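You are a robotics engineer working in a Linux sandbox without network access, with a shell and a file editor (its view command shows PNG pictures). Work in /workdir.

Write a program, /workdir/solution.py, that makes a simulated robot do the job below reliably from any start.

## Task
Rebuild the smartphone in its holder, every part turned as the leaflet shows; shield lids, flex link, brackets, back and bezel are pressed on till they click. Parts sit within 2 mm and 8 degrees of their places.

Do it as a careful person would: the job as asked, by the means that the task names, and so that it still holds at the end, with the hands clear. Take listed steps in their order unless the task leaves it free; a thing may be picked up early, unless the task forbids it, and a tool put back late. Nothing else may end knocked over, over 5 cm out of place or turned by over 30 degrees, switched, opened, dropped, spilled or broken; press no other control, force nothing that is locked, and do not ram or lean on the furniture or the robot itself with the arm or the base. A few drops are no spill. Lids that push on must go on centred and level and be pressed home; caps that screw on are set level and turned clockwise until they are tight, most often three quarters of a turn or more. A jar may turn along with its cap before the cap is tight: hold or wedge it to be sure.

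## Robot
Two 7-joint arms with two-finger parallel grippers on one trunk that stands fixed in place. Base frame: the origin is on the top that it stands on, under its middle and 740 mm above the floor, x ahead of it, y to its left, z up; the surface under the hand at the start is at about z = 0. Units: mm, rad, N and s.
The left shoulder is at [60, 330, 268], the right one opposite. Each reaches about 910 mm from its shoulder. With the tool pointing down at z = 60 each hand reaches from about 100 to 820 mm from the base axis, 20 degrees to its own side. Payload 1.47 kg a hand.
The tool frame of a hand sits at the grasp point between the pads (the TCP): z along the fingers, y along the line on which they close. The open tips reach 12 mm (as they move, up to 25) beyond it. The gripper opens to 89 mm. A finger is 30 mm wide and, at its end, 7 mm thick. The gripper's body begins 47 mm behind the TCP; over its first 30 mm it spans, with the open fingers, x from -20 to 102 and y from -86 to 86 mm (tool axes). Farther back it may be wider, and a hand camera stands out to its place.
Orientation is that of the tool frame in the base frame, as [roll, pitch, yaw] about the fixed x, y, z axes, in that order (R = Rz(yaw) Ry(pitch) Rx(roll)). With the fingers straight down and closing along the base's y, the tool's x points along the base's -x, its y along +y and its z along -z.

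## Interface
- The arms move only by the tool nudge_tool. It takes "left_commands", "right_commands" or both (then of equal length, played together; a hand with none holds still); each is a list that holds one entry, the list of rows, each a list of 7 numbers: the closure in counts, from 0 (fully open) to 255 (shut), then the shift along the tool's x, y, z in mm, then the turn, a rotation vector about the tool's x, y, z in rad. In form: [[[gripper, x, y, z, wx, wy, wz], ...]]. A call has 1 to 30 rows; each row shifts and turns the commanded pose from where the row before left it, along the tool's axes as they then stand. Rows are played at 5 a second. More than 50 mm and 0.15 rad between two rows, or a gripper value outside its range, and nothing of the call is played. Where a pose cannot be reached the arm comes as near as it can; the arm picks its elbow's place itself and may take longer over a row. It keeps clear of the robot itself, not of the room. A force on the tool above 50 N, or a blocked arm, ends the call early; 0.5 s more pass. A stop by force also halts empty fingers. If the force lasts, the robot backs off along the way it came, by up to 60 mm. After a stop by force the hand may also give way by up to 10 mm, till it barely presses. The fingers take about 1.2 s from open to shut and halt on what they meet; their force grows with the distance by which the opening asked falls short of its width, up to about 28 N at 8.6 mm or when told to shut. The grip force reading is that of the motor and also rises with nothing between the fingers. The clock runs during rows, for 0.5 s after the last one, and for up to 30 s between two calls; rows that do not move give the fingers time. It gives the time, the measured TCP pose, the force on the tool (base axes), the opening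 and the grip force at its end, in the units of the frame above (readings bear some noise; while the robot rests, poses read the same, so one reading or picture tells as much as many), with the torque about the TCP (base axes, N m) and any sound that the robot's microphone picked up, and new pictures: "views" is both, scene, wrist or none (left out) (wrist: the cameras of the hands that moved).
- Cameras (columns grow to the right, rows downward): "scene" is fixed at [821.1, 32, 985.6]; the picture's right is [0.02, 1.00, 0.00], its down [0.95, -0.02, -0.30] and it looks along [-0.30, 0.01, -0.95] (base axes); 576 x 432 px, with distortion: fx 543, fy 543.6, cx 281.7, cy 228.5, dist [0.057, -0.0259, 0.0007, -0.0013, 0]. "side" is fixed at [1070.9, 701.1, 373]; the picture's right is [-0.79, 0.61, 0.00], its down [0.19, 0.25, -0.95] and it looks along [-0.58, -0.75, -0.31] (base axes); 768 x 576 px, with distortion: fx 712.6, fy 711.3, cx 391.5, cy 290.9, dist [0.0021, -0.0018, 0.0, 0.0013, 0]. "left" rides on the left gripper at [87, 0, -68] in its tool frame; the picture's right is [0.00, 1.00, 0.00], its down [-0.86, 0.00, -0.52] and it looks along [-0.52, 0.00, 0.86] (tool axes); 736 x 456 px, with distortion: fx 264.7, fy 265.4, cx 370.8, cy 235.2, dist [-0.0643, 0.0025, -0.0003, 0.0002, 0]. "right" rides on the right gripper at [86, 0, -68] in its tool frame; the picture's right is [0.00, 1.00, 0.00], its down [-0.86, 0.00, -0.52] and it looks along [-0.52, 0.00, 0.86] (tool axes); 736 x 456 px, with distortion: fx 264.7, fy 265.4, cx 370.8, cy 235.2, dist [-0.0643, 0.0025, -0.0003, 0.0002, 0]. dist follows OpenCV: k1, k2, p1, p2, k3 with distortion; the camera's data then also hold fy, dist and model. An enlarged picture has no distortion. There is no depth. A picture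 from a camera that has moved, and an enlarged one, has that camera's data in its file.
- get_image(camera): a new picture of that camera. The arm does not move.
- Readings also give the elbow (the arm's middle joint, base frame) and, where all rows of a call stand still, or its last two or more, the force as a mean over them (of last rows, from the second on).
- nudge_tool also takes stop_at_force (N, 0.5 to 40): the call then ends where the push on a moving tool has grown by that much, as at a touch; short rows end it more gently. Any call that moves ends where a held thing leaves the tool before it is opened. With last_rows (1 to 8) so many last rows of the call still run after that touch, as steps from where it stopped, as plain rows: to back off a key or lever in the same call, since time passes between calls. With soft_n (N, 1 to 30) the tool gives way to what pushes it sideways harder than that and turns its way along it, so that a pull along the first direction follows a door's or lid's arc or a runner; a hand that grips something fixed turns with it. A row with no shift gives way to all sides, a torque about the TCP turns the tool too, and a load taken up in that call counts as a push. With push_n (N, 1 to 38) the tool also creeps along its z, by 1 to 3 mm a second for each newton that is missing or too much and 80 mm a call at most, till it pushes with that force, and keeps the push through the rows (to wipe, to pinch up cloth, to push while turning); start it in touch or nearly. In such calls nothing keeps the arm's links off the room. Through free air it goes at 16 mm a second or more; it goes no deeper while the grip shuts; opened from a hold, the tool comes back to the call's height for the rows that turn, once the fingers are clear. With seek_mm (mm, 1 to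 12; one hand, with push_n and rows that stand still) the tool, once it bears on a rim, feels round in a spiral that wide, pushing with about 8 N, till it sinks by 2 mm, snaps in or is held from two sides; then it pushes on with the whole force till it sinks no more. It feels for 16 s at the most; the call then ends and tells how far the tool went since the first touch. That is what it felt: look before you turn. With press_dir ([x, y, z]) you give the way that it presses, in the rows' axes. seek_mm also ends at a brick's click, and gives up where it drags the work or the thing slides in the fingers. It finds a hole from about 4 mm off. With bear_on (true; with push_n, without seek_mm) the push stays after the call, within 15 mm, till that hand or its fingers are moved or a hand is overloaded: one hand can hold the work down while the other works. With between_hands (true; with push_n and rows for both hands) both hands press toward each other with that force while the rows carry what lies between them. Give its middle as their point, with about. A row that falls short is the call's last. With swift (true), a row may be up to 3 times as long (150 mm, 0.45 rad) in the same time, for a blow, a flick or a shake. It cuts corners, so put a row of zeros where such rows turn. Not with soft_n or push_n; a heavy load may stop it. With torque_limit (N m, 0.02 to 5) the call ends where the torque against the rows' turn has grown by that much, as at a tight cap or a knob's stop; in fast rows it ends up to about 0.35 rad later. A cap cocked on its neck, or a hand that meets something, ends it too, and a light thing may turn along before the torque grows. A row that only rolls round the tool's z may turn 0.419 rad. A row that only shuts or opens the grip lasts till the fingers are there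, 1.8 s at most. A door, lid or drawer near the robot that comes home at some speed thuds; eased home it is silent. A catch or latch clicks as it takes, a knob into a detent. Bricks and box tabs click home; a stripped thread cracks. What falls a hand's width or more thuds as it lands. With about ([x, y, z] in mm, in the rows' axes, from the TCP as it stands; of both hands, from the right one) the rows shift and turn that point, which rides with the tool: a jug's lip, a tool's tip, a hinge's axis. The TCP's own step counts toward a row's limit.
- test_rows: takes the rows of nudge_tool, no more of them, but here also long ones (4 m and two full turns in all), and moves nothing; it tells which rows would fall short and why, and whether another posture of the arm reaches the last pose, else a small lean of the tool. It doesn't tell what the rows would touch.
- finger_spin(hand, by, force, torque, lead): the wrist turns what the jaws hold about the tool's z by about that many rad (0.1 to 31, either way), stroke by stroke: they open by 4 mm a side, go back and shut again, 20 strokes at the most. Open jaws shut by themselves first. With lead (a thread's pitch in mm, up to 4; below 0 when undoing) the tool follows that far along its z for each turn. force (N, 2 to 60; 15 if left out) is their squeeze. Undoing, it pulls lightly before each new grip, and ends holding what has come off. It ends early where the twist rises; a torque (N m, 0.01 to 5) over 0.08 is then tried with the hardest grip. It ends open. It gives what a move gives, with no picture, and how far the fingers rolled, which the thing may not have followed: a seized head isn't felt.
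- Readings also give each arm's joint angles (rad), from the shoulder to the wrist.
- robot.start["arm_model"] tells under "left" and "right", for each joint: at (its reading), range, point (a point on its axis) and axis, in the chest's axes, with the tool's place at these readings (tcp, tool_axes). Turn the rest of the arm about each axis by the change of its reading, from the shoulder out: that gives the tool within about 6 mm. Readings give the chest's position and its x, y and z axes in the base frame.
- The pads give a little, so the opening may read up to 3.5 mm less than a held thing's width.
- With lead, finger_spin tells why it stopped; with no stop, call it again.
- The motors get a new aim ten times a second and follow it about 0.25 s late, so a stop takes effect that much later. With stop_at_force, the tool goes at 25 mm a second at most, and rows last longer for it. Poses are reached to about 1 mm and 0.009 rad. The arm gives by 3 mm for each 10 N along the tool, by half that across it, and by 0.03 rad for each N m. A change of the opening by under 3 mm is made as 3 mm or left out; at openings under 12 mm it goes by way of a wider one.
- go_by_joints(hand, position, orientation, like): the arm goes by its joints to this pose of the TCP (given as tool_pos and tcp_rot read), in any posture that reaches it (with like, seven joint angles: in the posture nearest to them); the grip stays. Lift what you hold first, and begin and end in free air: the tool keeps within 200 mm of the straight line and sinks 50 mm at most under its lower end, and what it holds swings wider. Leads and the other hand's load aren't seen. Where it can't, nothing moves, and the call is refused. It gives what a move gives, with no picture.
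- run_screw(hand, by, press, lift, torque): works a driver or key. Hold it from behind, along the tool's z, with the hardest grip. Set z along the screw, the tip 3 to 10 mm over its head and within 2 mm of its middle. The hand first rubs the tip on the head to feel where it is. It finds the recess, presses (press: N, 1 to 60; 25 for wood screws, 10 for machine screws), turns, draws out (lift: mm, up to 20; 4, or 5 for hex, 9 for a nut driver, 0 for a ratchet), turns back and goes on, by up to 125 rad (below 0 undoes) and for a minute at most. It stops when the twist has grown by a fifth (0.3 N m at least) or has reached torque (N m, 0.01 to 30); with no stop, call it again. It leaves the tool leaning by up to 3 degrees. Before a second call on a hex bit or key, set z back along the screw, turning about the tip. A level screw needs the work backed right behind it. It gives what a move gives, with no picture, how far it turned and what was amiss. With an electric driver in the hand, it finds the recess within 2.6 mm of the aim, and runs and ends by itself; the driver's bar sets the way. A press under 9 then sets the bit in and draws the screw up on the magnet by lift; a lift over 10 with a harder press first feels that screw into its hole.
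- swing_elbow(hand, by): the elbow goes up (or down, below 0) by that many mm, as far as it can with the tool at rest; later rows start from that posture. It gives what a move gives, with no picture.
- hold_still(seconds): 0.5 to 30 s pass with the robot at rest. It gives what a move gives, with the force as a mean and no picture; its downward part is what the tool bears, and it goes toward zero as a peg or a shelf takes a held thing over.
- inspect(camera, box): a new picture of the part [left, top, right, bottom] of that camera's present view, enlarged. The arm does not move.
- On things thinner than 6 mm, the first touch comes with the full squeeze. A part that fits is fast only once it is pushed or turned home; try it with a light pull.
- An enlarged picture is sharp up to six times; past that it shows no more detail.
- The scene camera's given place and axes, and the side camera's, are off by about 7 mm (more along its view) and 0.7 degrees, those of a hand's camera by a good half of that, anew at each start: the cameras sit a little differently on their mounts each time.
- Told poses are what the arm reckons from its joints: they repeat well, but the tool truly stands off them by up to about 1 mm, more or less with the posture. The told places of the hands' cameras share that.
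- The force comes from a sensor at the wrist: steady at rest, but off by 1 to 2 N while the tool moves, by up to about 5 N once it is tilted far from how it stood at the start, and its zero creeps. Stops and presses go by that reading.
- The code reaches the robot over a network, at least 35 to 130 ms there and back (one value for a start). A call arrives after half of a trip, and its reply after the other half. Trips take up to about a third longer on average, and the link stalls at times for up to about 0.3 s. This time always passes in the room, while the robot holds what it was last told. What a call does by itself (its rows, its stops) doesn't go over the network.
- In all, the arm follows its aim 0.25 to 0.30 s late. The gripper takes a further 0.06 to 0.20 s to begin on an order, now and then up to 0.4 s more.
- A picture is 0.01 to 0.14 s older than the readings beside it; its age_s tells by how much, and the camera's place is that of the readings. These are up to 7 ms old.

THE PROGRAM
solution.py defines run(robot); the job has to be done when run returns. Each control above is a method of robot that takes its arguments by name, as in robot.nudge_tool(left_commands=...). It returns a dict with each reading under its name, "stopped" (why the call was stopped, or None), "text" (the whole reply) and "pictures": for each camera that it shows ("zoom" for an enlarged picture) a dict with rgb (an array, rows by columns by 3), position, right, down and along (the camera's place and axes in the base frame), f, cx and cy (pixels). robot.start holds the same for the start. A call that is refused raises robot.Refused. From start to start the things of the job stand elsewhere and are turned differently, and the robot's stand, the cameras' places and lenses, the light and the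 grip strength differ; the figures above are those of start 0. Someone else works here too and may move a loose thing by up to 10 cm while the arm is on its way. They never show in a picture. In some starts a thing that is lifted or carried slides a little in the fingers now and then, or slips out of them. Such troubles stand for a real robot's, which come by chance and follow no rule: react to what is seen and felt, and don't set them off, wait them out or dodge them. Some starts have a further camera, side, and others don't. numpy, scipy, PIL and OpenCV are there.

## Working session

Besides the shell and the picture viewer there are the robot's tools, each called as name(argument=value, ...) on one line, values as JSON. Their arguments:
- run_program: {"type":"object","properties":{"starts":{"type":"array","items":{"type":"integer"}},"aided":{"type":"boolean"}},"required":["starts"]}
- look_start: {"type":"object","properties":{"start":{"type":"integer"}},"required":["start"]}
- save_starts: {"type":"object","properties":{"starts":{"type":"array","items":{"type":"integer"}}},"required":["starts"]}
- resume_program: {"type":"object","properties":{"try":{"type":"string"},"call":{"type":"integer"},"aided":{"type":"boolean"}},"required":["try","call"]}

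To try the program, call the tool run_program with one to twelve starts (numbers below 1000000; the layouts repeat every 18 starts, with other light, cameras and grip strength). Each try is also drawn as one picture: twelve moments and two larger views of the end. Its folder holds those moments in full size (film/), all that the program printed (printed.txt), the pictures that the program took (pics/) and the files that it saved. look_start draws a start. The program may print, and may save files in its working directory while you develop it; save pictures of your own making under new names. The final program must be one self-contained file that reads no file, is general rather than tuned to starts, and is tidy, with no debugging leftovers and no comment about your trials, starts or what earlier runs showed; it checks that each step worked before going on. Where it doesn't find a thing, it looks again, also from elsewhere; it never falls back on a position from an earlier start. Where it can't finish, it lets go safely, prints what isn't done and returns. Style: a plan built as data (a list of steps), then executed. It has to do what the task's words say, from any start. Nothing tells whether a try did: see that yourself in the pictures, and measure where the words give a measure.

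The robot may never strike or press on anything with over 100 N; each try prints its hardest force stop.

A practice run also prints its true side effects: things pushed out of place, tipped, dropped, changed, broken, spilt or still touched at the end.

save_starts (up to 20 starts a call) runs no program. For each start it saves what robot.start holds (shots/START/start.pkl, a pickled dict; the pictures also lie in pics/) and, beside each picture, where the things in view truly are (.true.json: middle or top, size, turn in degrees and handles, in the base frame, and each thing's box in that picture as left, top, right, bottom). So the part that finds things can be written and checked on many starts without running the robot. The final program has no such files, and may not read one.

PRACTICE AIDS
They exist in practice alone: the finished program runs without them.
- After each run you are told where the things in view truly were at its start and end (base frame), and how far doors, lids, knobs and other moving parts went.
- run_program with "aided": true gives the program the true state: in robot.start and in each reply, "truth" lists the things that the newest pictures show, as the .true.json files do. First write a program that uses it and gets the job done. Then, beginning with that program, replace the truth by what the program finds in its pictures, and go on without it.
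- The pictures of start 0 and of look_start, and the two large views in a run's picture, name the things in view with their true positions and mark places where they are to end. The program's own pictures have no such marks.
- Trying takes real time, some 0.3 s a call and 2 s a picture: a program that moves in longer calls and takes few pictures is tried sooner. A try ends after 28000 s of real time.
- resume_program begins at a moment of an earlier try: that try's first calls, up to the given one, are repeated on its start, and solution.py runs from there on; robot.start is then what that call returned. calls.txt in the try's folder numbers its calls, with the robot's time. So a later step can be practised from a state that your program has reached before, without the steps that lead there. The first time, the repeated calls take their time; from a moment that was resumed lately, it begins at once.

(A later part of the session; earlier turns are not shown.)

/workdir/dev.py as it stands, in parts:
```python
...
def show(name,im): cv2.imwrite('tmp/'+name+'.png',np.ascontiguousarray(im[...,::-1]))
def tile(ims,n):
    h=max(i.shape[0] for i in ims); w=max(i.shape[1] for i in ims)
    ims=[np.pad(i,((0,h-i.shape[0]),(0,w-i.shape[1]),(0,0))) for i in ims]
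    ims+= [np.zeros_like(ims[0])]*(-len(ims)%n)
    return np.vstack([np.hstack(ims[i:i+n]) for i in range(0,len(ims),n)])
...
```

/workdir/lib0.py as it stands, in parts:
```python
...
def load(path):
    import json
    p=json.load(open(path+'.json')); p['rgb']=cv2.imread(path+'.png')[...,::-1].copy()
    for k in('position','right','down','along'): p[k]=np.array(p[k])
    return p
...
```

```bash
cd /workdir && cat src/a_geom.py src/b_model.py
```

```text
"""Rebuild the smartphone in its holder, step by step as the leaflet shows."""
import itertools
from dataclasses import dataclass, field

import cv2
import numpy as np
from scipy.spatial.transform import Rotation

# ---------------------------------------------------------------- geometry

X, Y, Z = np.eye(3)


def unit(v):
    return v / np.maximum(np.linalg.norm(v, axis=-1, keepdims=True), 1e-12)


def turn(rotvec):
    return cv2.Rodrigues(np.asarray(rotvec, float))[0]


def rotvec_of(R):
    return Rotation.from_matrix(R).as_rotvec()


def wrap(angle, period=2 * np.pi):
    return (angle + period / 2) % period - period / 2


class Pose:
    """A rigid placement: axes R and origin p."""

    def __init__(self, p=(0, 0, 0), R=np.eye(3)):
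        self.p, self.R = np.array(p, float), np.array(R, float)

    def __matmul__(self, other):
        return Pose(self.p + self.R @ other.p, self.R @ other.R)

    def __call__(self, points):
        return np.asarray(points, float) @ self.R.T + self.p

    @property
    def inv(self):
        return Pose(-self.R.T @ self.p, self.R.T)

    @property
    def yaw(self):
        return np.arctan2(self.R[1, 0], self.R[0, 0])

    @property
    def tilt(self):
        return np.arccos(np.clip(self.R[2, 2], -1, 1))

    def moved(self, shift, rotvec=(0, 0, 0)):
        """Shifted and turned about its own origin, both in the outer axes."""
        return Pose(self.p + shift, turn(rotvec) @ self.R)


def flat(x, y, z, yaw=0.0):
    return Pose((x, y, z), turn(yaw * Z))


@dataclass
class Block:
    """An oriented box that hides things or stands in the way."""
    pose: Pose
    half: np.ndarray

    def corners(self):
        return self.pose(np.array(list(itertools.product((-1, 1), repeat=3))) * self.half)

    def crossed(self, points, eye, margin=0.0):
        """Which of the lines from the points to the eye pass through the box."""
        local = self.pose.inv
        a = local(points)
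        d = local(eye) - a
        d[np.abs(d) < 1e-9] = 1e-9
        t = np.stack([(s * (self.half + margin) - a) / d for s in (-1, 1)])
        enter, leave = t.min(0).max(1), t.max(0).min(1)
        return (enter < leave) & (leave > 0) & (enter < 1)

    def gap(self, other):
        """The widest separation of two boxes; below zero where they overlap."""
        A, B = self.pose.R.T, other.pose.R.T
        cross = np.cross(A[:, None], B[None]).reshape(-1, 3)
        axes = np.vstack([A, B, unit(cross[np.linalg.norm(cross, axis=1) > 1e-3])])
        reach = np.abs(axes @ A.T) @ self.half + np.abs(axes @ B.T) @ other.half
        return float(np.max(np.abs(axes @ (other.pose.p - self.pose.p)) - reach))


def block(pose, lo, hi):
    lo, hi = np.array(lo, float), np.array(hi, float)
    return Block(pose @ Pose((lo + hi) / 2), np.abs(hi - lo) / 2)


class View:
    """An undistorted picture with the place of its camera and the boxes that stand before it."""

    def __init__(self, picture, mount=Pose(), zoom=1.0):
        u, _, v = np.linalg.svd(np.column_stack([picture[k] for k in ("right", "down", "along")]))
        self.told = Pose(picture["position"], u @ v)
        self.told_f = picture["f"]
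        self.centre = np.array([picture["cx"], picture["cy"]])
        self.rgb = cv2.GaussianBlur(np.asarray(picture["rgb"], np.float32), (0, 0), 0.7)
        self.size = np.array(self.rgb.shape[1::-1])
        self.blocks = []
        self.correct(mount, zoom)

    def correct(self, mount, zoom):
        self.pose, self.f = self.told @ mount, self.told_f * zoom

    def project(self, points):
        q = (points - self.pose.p) @ self.pose.R
        return self.centre + self.f * q[..., :2] / np.maximum(q[..., 2:], 1.0)

    def on_plane(self, pixels, z):
        q = (np.atleast_2d(pixels) - self.centre) / self.f
        d = np.column_stack([q, np.ones(len(q))]) @ self.pose.R.T
        return self.pose.p + d * (z - self.pose.p[2]) / np.minimum(d[:, 2:], -1e-3)

    def pixels_per_mm(self, point):
        return self.f / max((point - self.pose.p) @ self.pose.R[:, 2], 1.0)

    def inside(self, pixels, border=4):
        return np.all((pixels > border) & (pixels < self.size - 1 - border), axis=-1)

    def sees(self, points, blocks=(), margin=0.4):
        seen = self.inside(self.project(points))
        for b in (*self.blocks, *blocks):
            seen &= ~b.crossed(points, self.pose.p, margin)
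        return seen

    def sample(self, pixels):
        shape = pixels.shape[:-1]
        grid = pixels.reshape(shape[0], -1, 2).astype(np.float32)
        out = cv2.remap(self.rgb, grid, None, cv2.INTER_LINEAR, borderMode=cv2.BORDER_REPLICATE)
        return out.reshape(*shape, 3)


# ---------------------------------------------------------------- shapes and their edges

@dataclass
class Box:
    """A solid piece of a thing; bevel is the radius of its edges, corner that of its outline."""
    x: float
    y: float
    w: float
    h: float
    z0: float
    z1: float
    colour: str = None
    bevel: float = 0.0
    corner: float = 0.0
    outline: bool = True


@dataclass
class Mark:
    """A flat patch on top of a thing: a rectangle, or a disc of diameter w where h is None."""
    x: float
    y: float
    w: float
    h: float
    z: float
    colour: str = None
    sides: str = "+x-x+y-y"

    def holds(self, points, margin):
        d = np.abs(points[:, :2] - (self.x, self.y))
        if self.h is None:
            return np.hypot(*d.T) < self.w / 2 + margin
        return np.all(d < np.array([self.w, self.h]) / 2 + margin, axis=1)


def spread(length, step):
    count = max(2, int(round(length / step)))
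    return ((np.arange(count) + 0.5) / count - 0.5) * length


class Shape:
    """The edges and colours by which a thing is recognised. Its origin is the middle of its underside."""

    def __init__(self, *pieces, step=None):
        self.boxes = [p for p in pieces if isinstance(p, Box)]
        self.marks = [p for p in pieces if isinstance(p, Mark)]
        lo = np.min([(b.x - b.w / 2, b.y - b.h / 2, b.z0) for b in self.boxes], axis=0)
        hi = np.max([(b.x + b.w / 2, b.y + b.h / 2, b.z1) for b in self.boxes], axis=0)
        self.size, self.middle = hi - lo, (hi + lo) / 2
        self.radius = np.hypot(*self.size[:2]) / 2
        step = step or float(np.clip(self.radius / 14, 0.7, 2.0))
        rows = []
        for index, piece in enumerate(pieces):
            edges = self._box_edges if isinstance(piece, Box) else self._mark_edges
            rows += [np.hstack([*row, index]) for row in edges(piece, step)]
        rows = np.array(rows)
        self.point, self.along, self.face_a, self.face_b = (rows[:, i:i + 3] for i in (0, 3, 6, 9))
        self.bevel, self.is_mark, self.piece = rows[:, 12], rows[:, 13] > 0, rows[:, 14].astype(int)
        self.pieces = pieces

    @staticmethod
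    def _box_edges(box, step):
        if not box.outline:
            return
        middle = np.array([box.x, box.y, (box.z0 + box.z1) / 2])
        half = np.array([box.w, box.h, box.z1 - box.z0]) / 2
        corner = max(box.corner, box.bevel)
        for k, (i, j) in enumerate(((1, 2), (0, 2), (0, 1))):
            radius, end = (corner, box.bevel) if k == 2 else (box.bevel, corner)
            length = 2 * (half[k] - end) - 0.6
            if length < 1.0:
                continue
            for si, sj in itertools.product((-1, 1), repeat=2):
                a, b, along = si * np.eye(3)[i], sj * np.eye(3)[j], np.eye(3)[k]
                base = middle + a * (half[i] - radius) + b * (half[j] - radius)
                for t in spread(length, step):
                    yield base + t * along, along, a, b, radius, 0

    @staticmethod
    def _mark_edges(mark, step):
        middle = np.array([mark.x, mark.y, mark.z])
        if mark.h is None:
            for angle in spread(2 * np.pi, min(2 * step / mark.w, 1.0)):
                out = np.array([np.cos(angle), np.sin(angle), 0])
                yield middle + out * mark.w / 2, np.cross(Z, out), Z, out, 0, 1
            return
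        for name, out, depth, length in (("+x", X, mark.w, mark.h), ("-x", -X, mark.w, mark.h),
                                         ("+y", Y, mark.h, mark.w), ("-y", -Y, mark.h, mark.w)):
            if name in mark.sides:
                for t in spread(length - min(1.0, length / 3), step):
                    yield middle + out * depth / 2 + t * np.cross(Z, out), np.cross(Z, out), Z, out, 0, 1

    def blocks(self, pose):
        return [block(pose, (b.x - b.w / 2, b.y - b.h / 2, b.z0), (b.x + b.w / 2, b.y + b.h / 2, b.z1))
                for b in self.boxes]

    def contour(self, eye):
        """Index, place and outward direction of the edge points that show from an eye in the shape's axes."""
        sight = unit(eye - self.point)
        a, b = np.sum(sight * self.face_a, 1), np.sum(sight * self.face_b, 1)
        shown = np.where(self.is_mark, a > 0.2, a * b < 0)
        out = unit(np.cross(self.along, sight))
        out *= np.sign(np.sum(out * (self.face_b + self.face_a * ~self.is_mark[:, None]), 1))[:, None]
        points = self.point + out * self.bevel[:, None]
        if len(self.boxes) > 1:
            for own, box in zip(self.blocks(Pose()), self.boxes):
                if box.outline or box.colour:
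                    shown &= ~own.crossed(points + 0.3 * (sight + out), eye, -0.1) | (
                        self.piece == self.pieces.index(box))
        index = np.flatnonzero(shown)
        return index, points[index], out[index]


@dataclass
class Edges:
    """Edge points of a shape and where a view shows them."""
    view: View
    index: np.ndarray
    points: np.ndarray
    normals: np.ndarray
    found: np.ndarray
    weight: np.ndarray

    def misses(self, pose):
        return np.sum((self.view.project(pose(self.points)) - self.found) * self.normals, 1)


def find_edges(view, shape, pose, reach, blocks=()):
    """Look across every visible edge of the shape, up to reach pixels away, for the step in colour."""
    index, points, out = shape.contour(pose.inv(view.pose.p))
    seen = view.sees(pose(points), blocks)
    index, points, out = index[seen], points[seen], out[seen]
    pixels = view.project(pose(points))
    if not len(index):
        return Edges(view, index, points, pixels, pixels, np.zeros(0))
    along = unit(view.project(pose(points + 0.1 * shape.along[index])) - pixels)
    normals = along[:, ::-1] * (1, -1)
    normals *= np.sign(np.sum((view.project(pose(points + out)) - pixels) * normals, 1))[:, None]
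    t = np.arange(-np.ceil(reach) - 1.5, np.ceil(reach) + 1.6, 0.5)
    line = pixels[:, None] + normals[:, None] * t[:, None]
    profile = sum(view.sample(line + k * along[:, None]) for k in (-2, -1, 0, 1, 2)) / 5
    slope = np.linalg.norm(profile[:, 3:] - profile[:, :-3], axis=2)
    t = (t[3:] + t[:-3]) / 2
    left, peak, right = slope[:, :-2], slope[:, 1:-1], slope[:, 2:]
    merit = np.where((peak >= left) & (peak >= right), np.sqrt(peak) * np.exp(-0.5 * (t[1:-1] / reach) ** 2), 0)
    row, k = np.arange(len(index)), merit.argmax(1)
    left, peak, right = left[row, k], peak[row, k], right[row, k]
    shift = t[1:-1][k] + 0.5 * np.clip(0.5 * (left - right) / np.minimum(left - 2 * peak + right, -1e-6), -1, 1)
    weight = np.clip((peak - 3) / 9, 0, 1) * (merit[row, k] > 0)
    return Edges(view, index, points, normals, pixels + normals * shift[:, None], weight)


def solve(misses, x, weight, prior, scale, rounds=2):
    """Robust least squares: misses(x) in pixels, with prior(x) in standard deviations."""
    for _ in range(rounds):
        def both(y):
            return np.concatenate([misses(y), prior(y)])
        r = both(x)
        J = np.column_stack([(both(x + 1e-5 * e) - r) / 1e-5 for e in np.eye(len(x))])
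        step, w = np.zeros(len(x)), np.ones(len(r))
        for _ in range(5):
            w[:len(weight)] = weight / (1 + ((r + J @ step)[:len(weight)] / scale) ** 2) / scale ** 2 / 4
            step = -np.linalg.solve(J.T @ (J * w[:, None]) + 1e-9 * np.eye(len(x)), J.T @ (w * r))
        x = x + step
    return x


def fit(views, shape, pose, slack=(3, 3, 3, 0.1, 0.1, 0.2), reaches=(6, 3, 2, 1.5), blocks=(), rest=None):
    """The pose at which the shape's edges match the views, and the share of them that do.

    slack tells how far (mm, rad, outer axes) the answer may stray from rest, the expected pose.
    """
    rest = rest or pose
    middle = Pose(shape.middle)

    def placed(x):
        return (rest @ middle).moved(x[:3], x[3:]) @ middle.inv

    x = np.concatenate([pose(shape.middle) - rest(shape.middle), rotvec_of(pose.R @ rest.R.T)])
    for reach in reaches:
        edges = [find_edges(v, shape, placed(x), reach, blocks) for v in views]
        weight = np.concatenate([e.weight * np.where(shape.is_mark[e.index], 1, 0.4) for e in edges])
        if len(weight) < 8:
            return pose, 0.0
        x = solve(lambda y: np.concatenate([e.misses(placed(y)) for e in edges]), x, weight,
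                  lambda y: y / slack, reach / 3, rounds=1)
    pose = placed(x)
    return pose, float(np.mean(np.concatenate([e.weight * (np.abs(e.misses(pose)) < 1.1) for e in edges])))
```

```bash
cd /workdir && cat lib0.py dev.py dv.py m_cal.py m_parts.py
```

```text
import numpy as np, cv2, pickle
from scipy.spatial.transform import Rotation as Rot
def R_down(yaw):
    # yaw 0: tool x along -x, y along +y
    return Rot.from_euler('z',yaw).as_matrix()@np.diag([-1.,1,-1])
class Bot:
    def __init__(s,robot):
        s.r=robot; s.last=robot.start; s.grip={'left':0,'right':0}; s.n=0
    def pose(s,h):
        return np.array(s.last[h+'_tool_pos'],float),Rot.from_euler('xyz',s.last[h+'_tcp_rot']).as_matrix()
    def rows(s,h,p1,R1,step=40,astep=0.14,start=None,via=None):
        p0,R0=start or s.pose(h)
        rv=Rot.from_matrix(R0.T@R1).as_rotvec()
        if via is not None and rv[2]*via<0 and np.linalg.norm(rv)>1e-3:
            a=np.linalg.norm(rv); rv=-rv/a*(2*np.pi-a)
        n=max(1,int(np.ceil(max(np.linalg.norm(p1-p0)/step,np.linalg.norm(rv)/astep))))
        out=[];R=R0
        for i in range(n):
            d=R.T@(p1-p0)/n
            out.append([s.grip[h],*d,*(rv/n)]); R=R@Rot.from_rotvec(rv/n).as_matrix()
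        return out
    def play(s,h,rows,**k):
        for i in range(0,len(rows),30):
            s.last=s.r.nudge_tool(**{h+'_commands':[[[float(x) for x in r] for r in rows[i:i+30]]]},**k)
            if s.last['stopped']: print('STOP',s.last['stopped']); break
        return s.last
    def move(s,h,p,R,via=None,**k):
        p=np.array(p,float)
        s.play(h,s.rows(h,p,R,via=via),**k)
        q,Q=s.pose(h); print(h,'to',p.round(1),'err',(q-p).round(2),Rot.from_matrix(Q@R.T).as_rotvec().round(4),'t',s.last['t'],'J',s.last[h+'_joint angles'])
    def zoom(s,cam,box):
        return s.r.inspect(camera=cam,box=[int(b) for b in box])['pictures']['zoom']
def project(p,P):
    P=np.atleast_2d(P)-np.array(p['position'])
    x=P@p['right']/(P@p['along']); y=P@p['down']/(P@p['along'])
    if 'dist' in p:
        k1,k2,p1,p2,k3=p['dist']; r=x*x+y*y; g=1+k1*r+k2*r*r+k3*r**3
        x,y=x*g+2*p1*x*y+p2*(r+2*x*x), y*g+p1*(r+2*y*y)+2*p2*x*y
    return np.c_[p['cx']+p['f']*x,p['cy']+p.get('fy',p['f'])*y]
def ray(p,uv):
    uv=np.atleast_2d(uv).astype(float)
    K=np.array([[p['f'],0,p['cx']],[0,p.get('fy',p['f']),p['cy']],[0,0,1]])
    n=cv2.undistortPointsIter(uv[:,None],K,np.array(p.get('dist',[0]*5),float),None,None,(3,50,1e-9))[:,0]
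    return n[:,:1]*np.array(p['right'])+n[:,1:]*np.array(p['down'])+np.array(p['along'])
def unproject(p,uv,z):
    d=ray(p,uv); o=np.array(p['position'])
    return o+d*((z-o[2])/d[:,2:3])
def load(path):
    import json
    p=json.load(open(path+'.json')); p['rgb']=cv2.imread(path+'.png')[...,::-1].copy()
    for k in('position','right','down','along'): p[k]=np.array(p[k])
    return p
def triang(obs):
    A=np.zeros((3,3));b=np.zeros(3)
    for p,uv in obs:
        d=ray(p,uv)[0];d/=np.linalg.norm(d);M=np.eye(3)-np.outer(d,d);A+=M;b+=M@p['position']
    return np.linalg.solve(A,b)
class Bot2(Bot):
    def __init__(s,robot):
        super().__init__(robot); s.yaw={'left':0.,'right':0.}; s.log=[]
    def go(s,h,p,yaw,tilt=0,quiet=True,**k):
        p=np.array(p,float); R=R_down(yaw)@Rot.from_euler('y',tilt).as_matrix()
        d=yaw-s.yaw[h]
        s.play(h,s.rows(h,p,R,via=(-np.sign(d) if abs(d)>2.5 else None))+[[s.grip[h],0,0,0,0,0,0]],**k); s.yaw[h]=yaw
        q,Q=s.pose(h)
        if not quiet or np.linalg.norm(q-p)>3: print(h,'to',p.round(1),'err',(q-p).round(2),Rot.from_matrix(Q@R.T).as_rotvec().round(4),'t',s.last['t'])
    def cam(s,h):
        p,R=s.pose(h); c=dict(s.r.start['pictures'][h]); c.pop('rgb')
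        c.update(position=p+R@[87,0,-68],right=R@[0,1,0],down=R@[-.857,0,-.5154],along=R@[-.5154,0,.857]); return c
    def shot(s,h,P,half,tag,camname=None):
        c=project(s.cam(h),P)[0]; hw=half*736/456
        box=[max(0,c[0]-hw),max(0,c[1]-half),min(736,c[0]+hw),min(456,c[1]+half)]
        z=dict(s.zoom(h,box)); z['tag']=tag; z['hand']=h; z['P']=np.array(P,float); z['tool']=s.pose(h); z['width']=s.last[h+'_width']; z['J']=s.last[h+'_joint angles']; z['box']=box
        s.log.append(z); return z
    def save(s,name='log.pkl'):
        pickle.dump(s.log,open(name,'wb'))
def fwd(yaw): return np.array([np.cos(yaw),np.sin(yaw),0])
from lib0 import *
from scipy.optimize import least_squares
from scipy.ndimage import map_coordinates, gaussian_filter
def Rz(a): return Rot.from_euler('z',a).as_matrix()
def camR(p): 
    M=np.c_[p['right'],p['down'],p['along']]; u,_,v=np.linalg.svd(M); return u@v
def corr(p,c):
    # c: translation (3) and rotvec (3) in camera axes, optional df,dcx,dcy
    q=dict(p); R=camR(p); q['position']=np.array(p['position'])+R@c[:3]; R=R@Rot.from_rotvec(c[3:6]).as_matrix()
    q['right'],q['down'],q['along']=R.T
    if len(c)>6: q['f']=p['f']*(1+c[6])
    return q
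def ortho(p,T,R,ext,res,z=0):
    u=np.arange(ext[0],ext[1],res)+res/2; v=np.arange(ext[3],ext[2],-res)-res/2
    U,V=np.meshgrid(u,v); P=np.c_[U.ravel(),V.ravel(),np.full(U.size,z)]@R.T+T
    uv=project(p,P).astype(np.float32).reshape(U.shape+(2,))
    return cv2.remap(p['rgb'],uv[...,0],uv[...,1],cv2.INTER_CUBIC)
def grid(im,ext,res,step=10):
    im=im.copy()
    for x in np.arange(np.ceil(ext[0]/step)*step,ext[1],step):
        c=int((x-ext[0])/res); cv2.line(im,(c,0),(c,6),(255,255,0),1); cv2.putText(im,f'{x:.0f}',(c-8,18),0,.35,(255,255,0),1)
    for y in np.arange(np.ceil(ext[2]/step)*step,ext[3],step):
        c=int((ext[3]-y)/res); cv2.line(im,(0,c),(6,c),(255,255,0),1); cv2.putText(im,f'{y:.0f}',(8,c+4),0,.35,(255,255,0),1)
    return im
def show(name,im): cv2.imwrite('tmp/'+name+'.png',np.ascontiguousarray(im[...,::-1]))
def tile(ims,n):
    h=max(i.shape[0] for i in ims); w=max(i.shape[1] for i in ims)
    ims=[np.pad(i,((0,h-i.shape[0]),(0,w-i.shape[1]),(0,0))) for i in ims]
    ims+= [np.zeros_like(ims[0])]*(-len(ims)%n)
    return np.vstack([np.hstack(ims[i:i+n]) for i in range(0,len(ims),n)])
def gray(p,s=0.7):
    if '_g' not in p: p['_g']=gaussian_filter(p['rgb'].astype(np.float32).mean(2),s)
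    return p['_g']
def search(g,uv,n,rng,sign=0):
    t=np.arange(-rng-1,rng+1.01,.5)
    X=uv[:,None]+n[:,None]*t[None,:,None]
    tn=np.c_[-n[:,1],n[:,0]]
    prof=sum(map_coordinates(g,[X[...,1]+k*tn[:,1:2],X[...,0]+k*tn[:,0:1]],order=1,mode='nearest') for k in(-1.5,0,1.5))/3
    d=prof[:,2:]-prof[:,:-2]; d=np.abs(d) if np.isscalar(sign) and sign==0 else d*np.reshape(sign,(-1,1))
    k=np.argmax(d[:,1:-1],1)+1; i=np.arange(len(k)); a,b,c=d[i,k-1],d[i,k],d[i,k+1]
    off=t[1:-1][k]+.5*np.clip(.5*(a-c)/np.minimum(a-2*b+c,-1e-6),-1,1)
    return off,b
def gn(fun,x,iters=5,scale=.4,eps=1e-5,nprior=0):
    x=x.copy()
    for _ in range(iters):
        r=fun(x); J=np.stack([(fun(x+eps*e)-r)/eps for e in np.eye(len(x))],1)
        dx=np.zeros(len(x))
        for k in range(6):
            w=1/(1+((r+J@dx)/scale)**2) if k else 1/np.sqrt(1+(r/scale)**2)
            if nprior: w[-nprior:]=1
            dx=-np.linalg.solve(J.T@(J*w[:,None])+1e-9*np.eye(len(x)),J.T@(w*r))
        x+=dx
    return x,fun(x)
from core import *
import pickle
from dev import show,tile,grid
def ortho(v,pose,ext,res,z=0):
    u=np.arange(ext[0],ext[1],res)+res/2; w=np.arange(ext[3],ext[2],-res)-res/2
    U,V=np.meshgrid(u,w); return np.clip(v.sample(v.project(pose(np.dstack([U,V,U*0+z])))),0,255).astype(np.uint8)
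def draw(v,shape,pose,blocks=(),k=1,crop=None):
    im=cv2.resize(np.clip(v.rgb,0,255).astype(np.uint8),None,fx=k,fy=k,interpolation=cv2.INTER_CUBIC)
    e=find_edges(v,shape,pose,2,blocks); uv=v.project(pose(e.points))
    for q,m,w in zip(uv,e.misses(pose),e.weight):
        cv2.circle(im,tuple(np.round(((q+.5)*k-.5)*16).astype(int)),16,(0,255,0) if abs(m)<1.1 and w>.3 else (255,0,255),-1,cv2.LINE_AA,4)
    if crop and len(uv):
        lo=np.maximum((uv.min(0)*k-crop).astype(int),0); hi=(uv.max(0)*k+crop).astype(int); im=im[lo[1]:hi[1],lo[0]:hi[0]]
    return im
CAL={h:(Pose(p,R),z) for h,(p,R,z) in pickle.load(open('tmp/cal0.pkl','rb')).items()}
def views0(tag,low=None):
    A=pickle.load(open('runs/007_start0/log.pkl','rb'))
    if low: A+=[z for z in pickle.load(open('runs/008_start0/log.pkl','rb')) if z['tag']==low]
    return [View(z,*CAL[z['hand']]) for z in A if z['tag'] in (tag,low)]
from dv import *
A=pickle.load(open('runs/007_start0/log.pkl','rb')); B=pickle.load(open('runs/006_start0/log.pkl','rb'))
PK=np.array([[-19.93,59.4,14.5,14.5],[-4.48,59.4,12.5,12.5],[7.97,59.4,8.5,10.5],[20.44,59.4,12.5,9.5],[0,34.48,50.5,26.5],[-5.98,-14.37,42.5,60.5],[22.93,6.56,11.5,11.5],[22.93,-13.88,8.5,20.5],[22.93,-34.3,10.5,13.5],[-19.92,-56.23,13.5,16.5],[0,-56.23,20.5,14.5],[18.94,-56.23,9.5,16.5]])
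PK[:,:2]*=1.0028
fr=Shape(Box(0,0,64,140,-3,0,outline=False),*[Mark(*k,0) for k in PK])
F=flat(576.6,8.9,30.4,np.radians(93.6))
out={}
for h in('left','right'):
    L=[z for z in A if z['tag']=='frame' and z['hand']==h]+([B[i] for i in (0,5,6,11,12,17,18,23)] if h=='left' else [])
    V=[View(z) for z in L]; P=[]
    for v in V:
        best=max((fit([v],fr,F.moved(np.array([dx,dy,0])),slack=(9,9,9,.02,.02,.02),reaches=(8,5,3,2,1.5)) for dx in range(-12,13,4) for dy in range(-12,13,4)),key=lambda t:t[1]); P.append(best[0]); print(round(best[1],2),end=' ')
    E=[find_edges(v,fr,p,1.5) for v,p in zip(V,P)]
    def miss(x):
        r=[]
        for j,e in enumerate(E):
            e.view.correct(Pose(x[6:9],turn(x[9:12])),1+x[12]); r.append(e.misses(F.moved(x[:3]+x[13+3*j:16+3*j],x[3:6])))
        return np.concatenate(r)
    w=np.concatenate([e.weight for e in E]); x=np.zeros(13+3*len(E))
    for sc in (5,2,.5,.3): x=solve(miss,x,w,lambda y:np.r_[y[13:]/.05,y[12]/.003,y[6:9]/10],sc)
    print(h,'frame',(F.p+x[:3]).round(2),x[3:6].round(4),'cam',x[6:9].round(2),x[9:13].round(4),np.median(abs(miss(x)))); print(x[13:].reshape(-1,3).std(0))
    out[h]=(Pose(x[6:9],turn(x[9:12])),1+x[12])
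pickle.dump({h:(m.p,m.R,z) for h,(m,z) in out.items()},open('tmp/cal0.pkl','wb'))
from dv import *
import core,sys
_sp=core.spread
class Fix:
    def __init__(s): s.c=[]; s.i=0; s.rec=True
    def __call__(s,length,step):
        if s.rec: s.c.append(len(_sp(length,step)))
        n=s.c[s.i]; s.i+=1; return ((np.arange(n)+.5)/n-.5)*length
def pfit(V,build,p0,pose,free_z=True,reaches=(8,5,3,2,1.5,1.2),sig=1.0,coarse=True,zsig=1.):
    names=list(p0); p=np.array([p0[n] for n in names],float); p00=p.copy(); n=len(p)
    if coarse:
        sh=build(**p0)
        pose=max((fit(V,sh,pose.moved(np.array([dx,dy,0.])),slack=(3,3,.5,.001,.001,.05),reaches=(12,8,5,3)) for dx in (-1,0,1) for dy in (-1,0,1)),key=lambda t:t[1])[0]
    x=np.r_[p,np.zeros(4+3*len(V))]
    def ps(x,j): return pose.moved(x[n:n+3]+x[n+4+3*j:n+7+3*j],x[n+3]*Z)
    for reach in reaches:
        fx=Fix(); core.spread=fx; sh=build(**dict(zip(names,x[:n]))); fx.rec=False
        E=[find_edges(v,sh,ps(x,j),reach) for j,v in enumerate(V)]; cache={}
        def miss(y):
            key=y[:n].tobytes()
            if key not in cache:
                fx.i=0; s=build(**dict(zip(names,y[:n]))); pts=[]
                for j,e in enumerate(E):
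                    i=e.index; sight=unit(ps(x,j).inv(e.view.pose.p)-s.point[i]); out=unit(np.cross(s.along[i],sight)); out*=np.sign(np.sum(out*(s.face_a[i]+s.face_b[i]),1))[:,None]
                    pts.append(s.point[i]+out*s.bevel[i,None])
                cache[key]=pts
            return np.concatenate([np.sum((e.view.project(ps(y,j)(cache[key][j]))-e.found)*e.normals,1) for j,e in enumerate(E)])
        x=solve(miss,x,np.concatenate([e.weight for e in E]),lambda y:np.r_[(y[:n]-p00)/sig,y[n+4:]/.12,y[n+2]/zsig],reach/3,1)
        core.spread=_sp
    sh=build(**dict(zip(names,x[:n])))
    P=pose.moved(x[n:n+3],x[n+3]*Z)
    print(P.p.round(2),round(np.degrees(P.yaw),2),{k:round(float(v),2) for k,v in zip(names,x[:n])},'med',np.median(abs(miss(x))).round(2) if 0 else '')
    return [draw(v,sh,ps(x,j),crop=15) for j,v in enumerate(V)]
if __name__=='__main__':
    r=np.radians; ims=[]
    def mod(w,h):
        return lambda H,b,mw,mh,mz,dw: Shape(Box(0,0,w+dw,h+dw,0,H,bevel=b),Mark(0,0,mw,mh,H+mz))
    for tag,x,y,a,w,h,H,mw,mh in (('front camera',495,-181,-97,8,10,6,5,6),('earpiece',403,88,114,12,9,5,8,5),('ringer module',663,93,-157,13,16,6,9,12),('headphone jack',626,398,-155,9,16,6,3,12),('vibration unit',598,278,146,10,13,5,10,3),('antenna module',422,-35,-162,8,20,5,2.4,16)):
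        print(tag,end=' '); ims+=pfit(views0(tag),mod(w,h),dict(H=H,b=.7,mw=mw,mh=mh,mz=0,dw=0),flat(x,y,4,r(a)))
    print('finger',end=' '); ims+=pfit(views0('fingerprint sensor'),lambda H,b,d,mz,dw:Shape(Box(0,0,11+dw,11+dw,0,H,bevel=b),Mark(0,0,d,None,H+mz)),dict(H=5,b=.7,d=8,mz=0,dw=0),flat(584,-274,4,r(-153)))
    for tag,x,y,a,w,d,d2 in (('main camera',452,124,-127,14,11,5.5),('wide camera',397,40,41,12,9,4.5)):
        print(tag,end=' '); ims+=pfit(views0(tag),lambda H,b,d,z1,d2,z2,dw:Shape(Box(0,0,w+dw,w+dw,0,H,bevel=b),Mark(0,0,d,None,z1),Mark(0,0,d2,None,z2)),dict(H=5.5,b=.7,d=d,z1=6.3,d2=d2,z2=6.8,dw=0),flat(x,y,4,r(a)))
    for tag,x,y,w,h,a,c in (('large shield lid',610,-80,20,13,7,3.7),('small shield lid',610,-140,15,11,4.7,2.9)):
        print(tag,end=' '); ims+=pfit(views0(tag),lambda H,b,d,a,c,dw,mz:Shape(Box(0,0,w+dw,h+dw,0,H,bevel=b),*[Mark(i*a,j*c,d,None,H+mz) for i in(-1,1) for j in (-1,1)]),dict(H=3,b=.5,d=1.4,a=a,c=c,dw=0,mz=0),flat(x,y,13,r(90)))
    show('a',cv2.resize(tile([i[:270,:270] for i in ims],9),None,fx=.7,fy=.7,interpolation=cv2.INTER_AREA))
```

View /workdir/tmp/a.png

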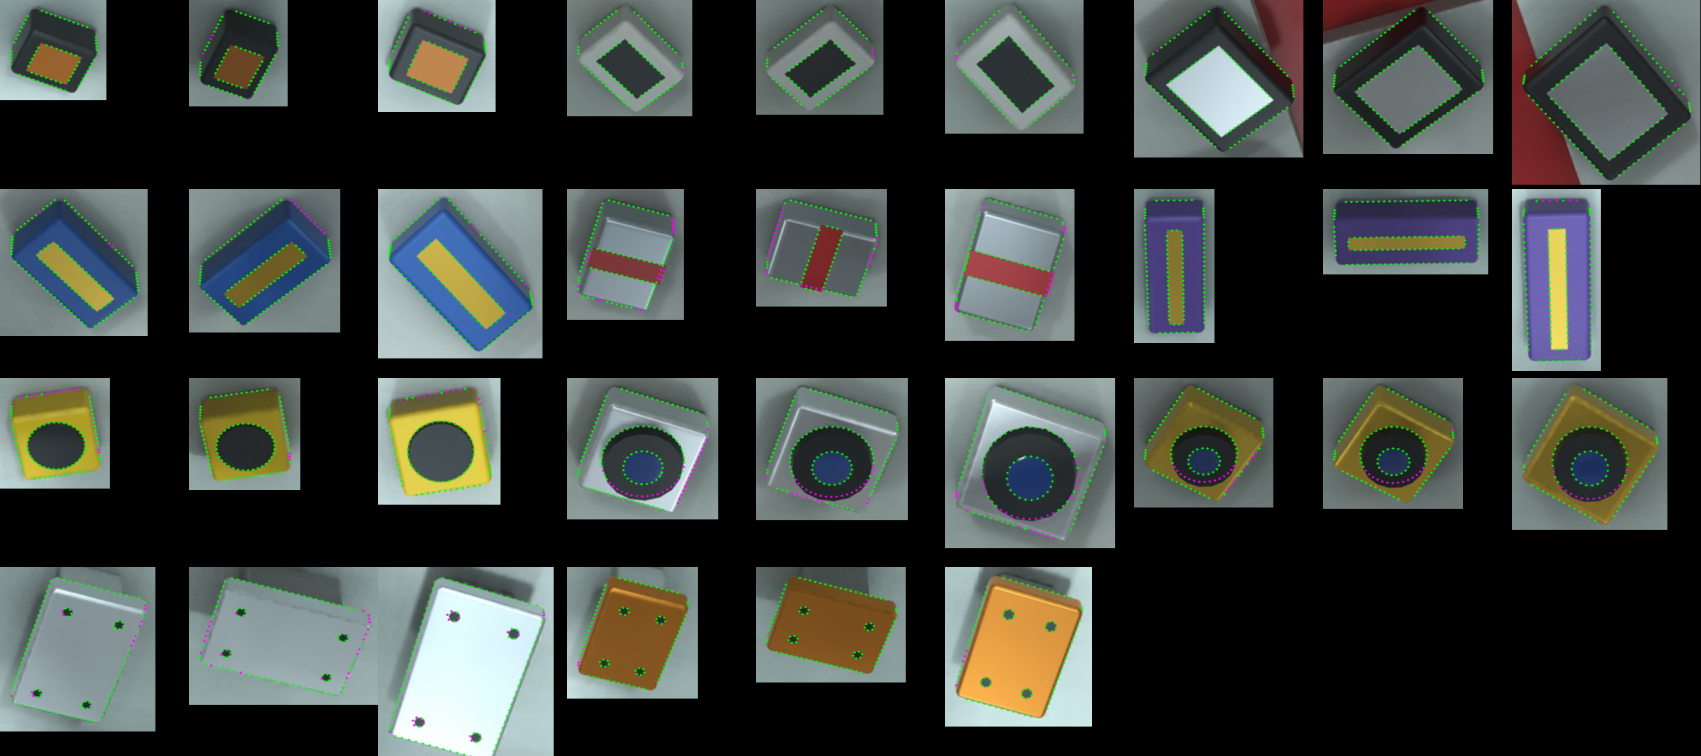

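View /workdir/start0/pics/000_scene.png

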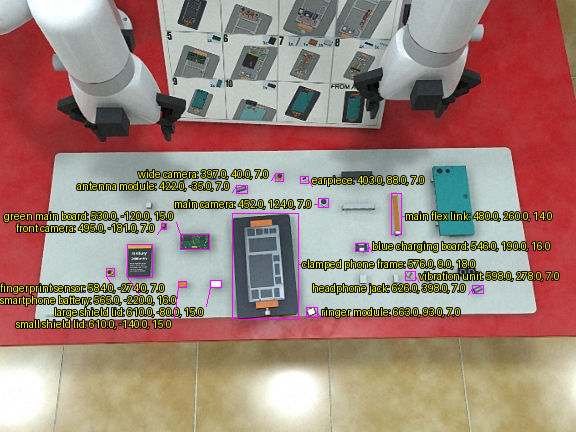

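View /workdir/tmp/leaf_b.png

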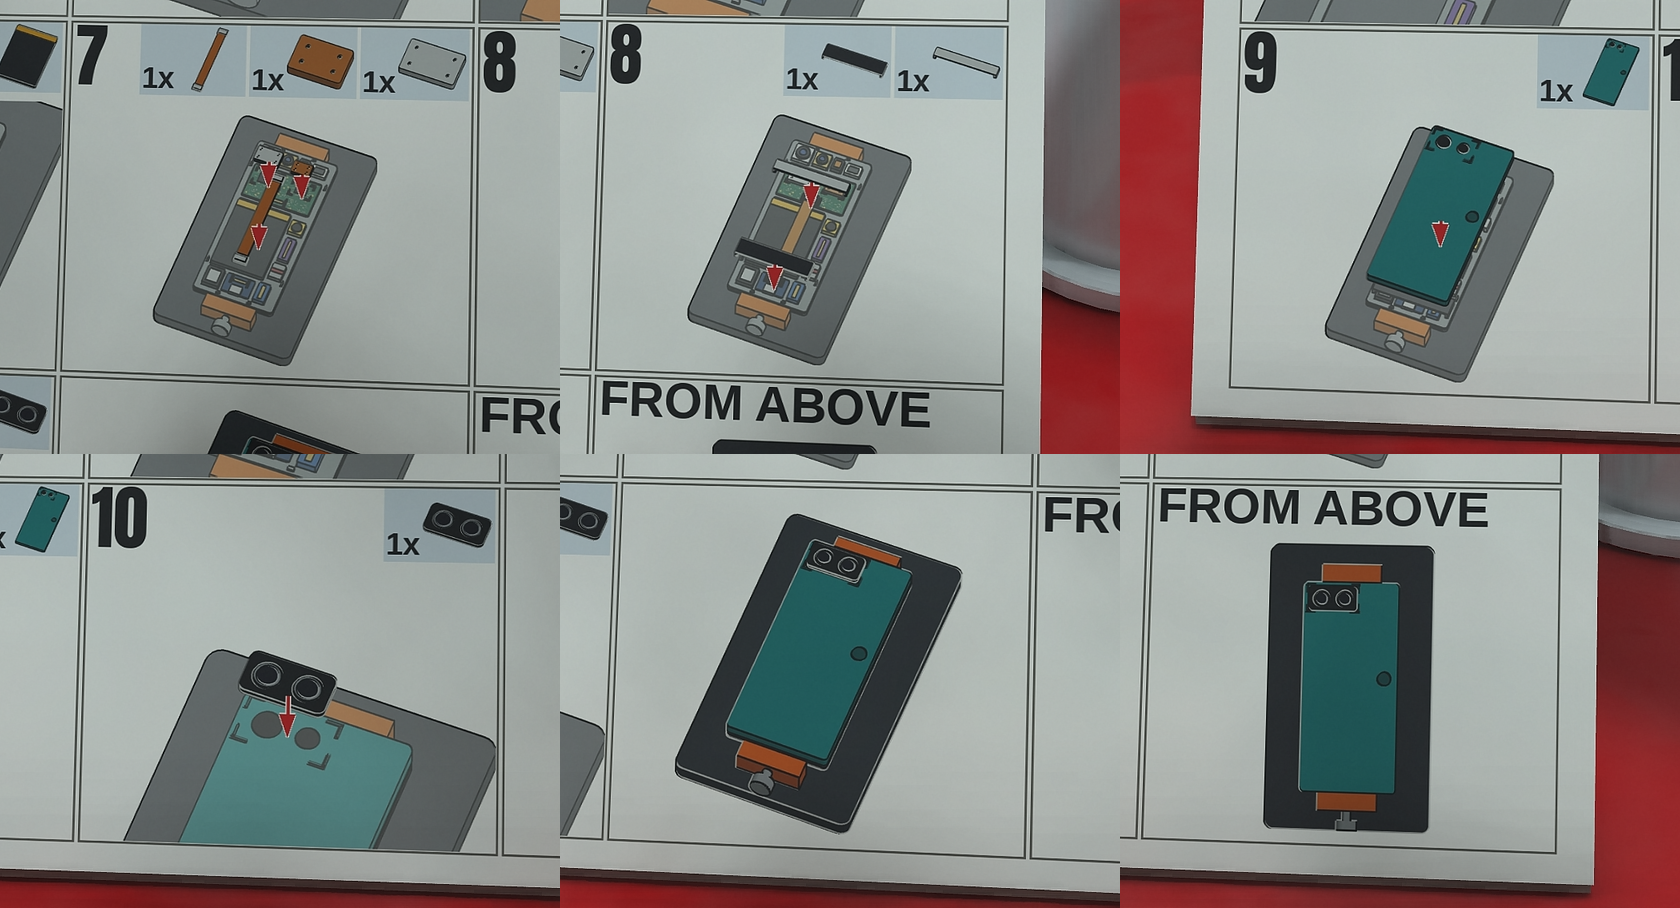

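```bash
cd /workdir && cat > t1.py <<'E'
from dv import *
A=pickle.load(open('runs/007_start0/log.pkl','rb'))
print([(i,z['tag'],z['hand'],z['rgb'].shape) for i,z in enumerate(A) if z['tag']!='frame'][-30:])
ims=[]
for tag in ('green main board','blue charging board','main flex link'):
    ims+=[z['rgb'] for z in A if z['tag']==tag]
show('a',cv2.resize(tile(ims,3),None,fx=.8,fy=.8,interpolation=cv2.INTER_AREA))
ims=[]
for tag in ('silver','black','back','bezel'):
    ims+=[z['rgb'] for z in A if z['tag']==tag]
show('b',cv2.resize(tile(ims,3),None,fx=.7,fy=.7,interpolation=cv2.INTER_AREA))
E
python t1.py
```

```text
[(34, 'main camera', 'left', (454, 736, 3)), (35, 'blue charging board', 'left', (454, 736, 3)), (36, 'black', 'left', (454, 736, 3)), (37, 'silver', 'left', (454, 736, 3)), (38, 'main flex link', 'left', (454, 736, 3)), (39, 'vibration unit', 'left', (454, 736, 3)), (40, 'back', 'left', (454, 736, 3)), (41, 'bezel', 'left', (454, 736, 3)), (42, 'headphone jack', 'left', (454, 736, 3)), (50, 'fingerprint sensor', 'right', (454, 736, 3)), (51, 'smartphone battery', 'right', (454, 736, 3)), (52, 'front camera', 'right', (454, 736, 3)), (53, 'small shield lid', 'right', (454, 736, 3)), (54, 'green main board', 'right', (454, 736, 3)), (55, 'large shield lid', 'right', (454, 736, 3)), (56, 'antenna module', 'right', (454, 736, 3)), (57, 'fingerprint sensor', 'right', (454, 736, 3)), (58, 'smartphone battery', 'right', (454, 736, 3)), (59, 'front camera', 'right', (454, 736, 3)), (60, 'small shield lid', 'right', (454, 736, 3)), (61, 'green main board', 'right', (454, 736, 3)), (62, 'large shield lid', 'right', (454, 736, 3)), (63, 'antenna module', 'right', (454, 736, 3)), (64, 'fingerprint sensor', 'right', (454, 736, 3)), (65, 'smartphone battery', 'right', (454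, 736, 3)), (66, 'front camera', 'right', (454, 736, 3)), (67, 'small shield lid', 'right', (454, 736, 3)), (68, 'green main board', 'right', (454, 736, 3)), (69, 'large shield lid', 'right', (454, 736, 3)), (70, 'antenna module', 'right', (454, 736, 3))]
```

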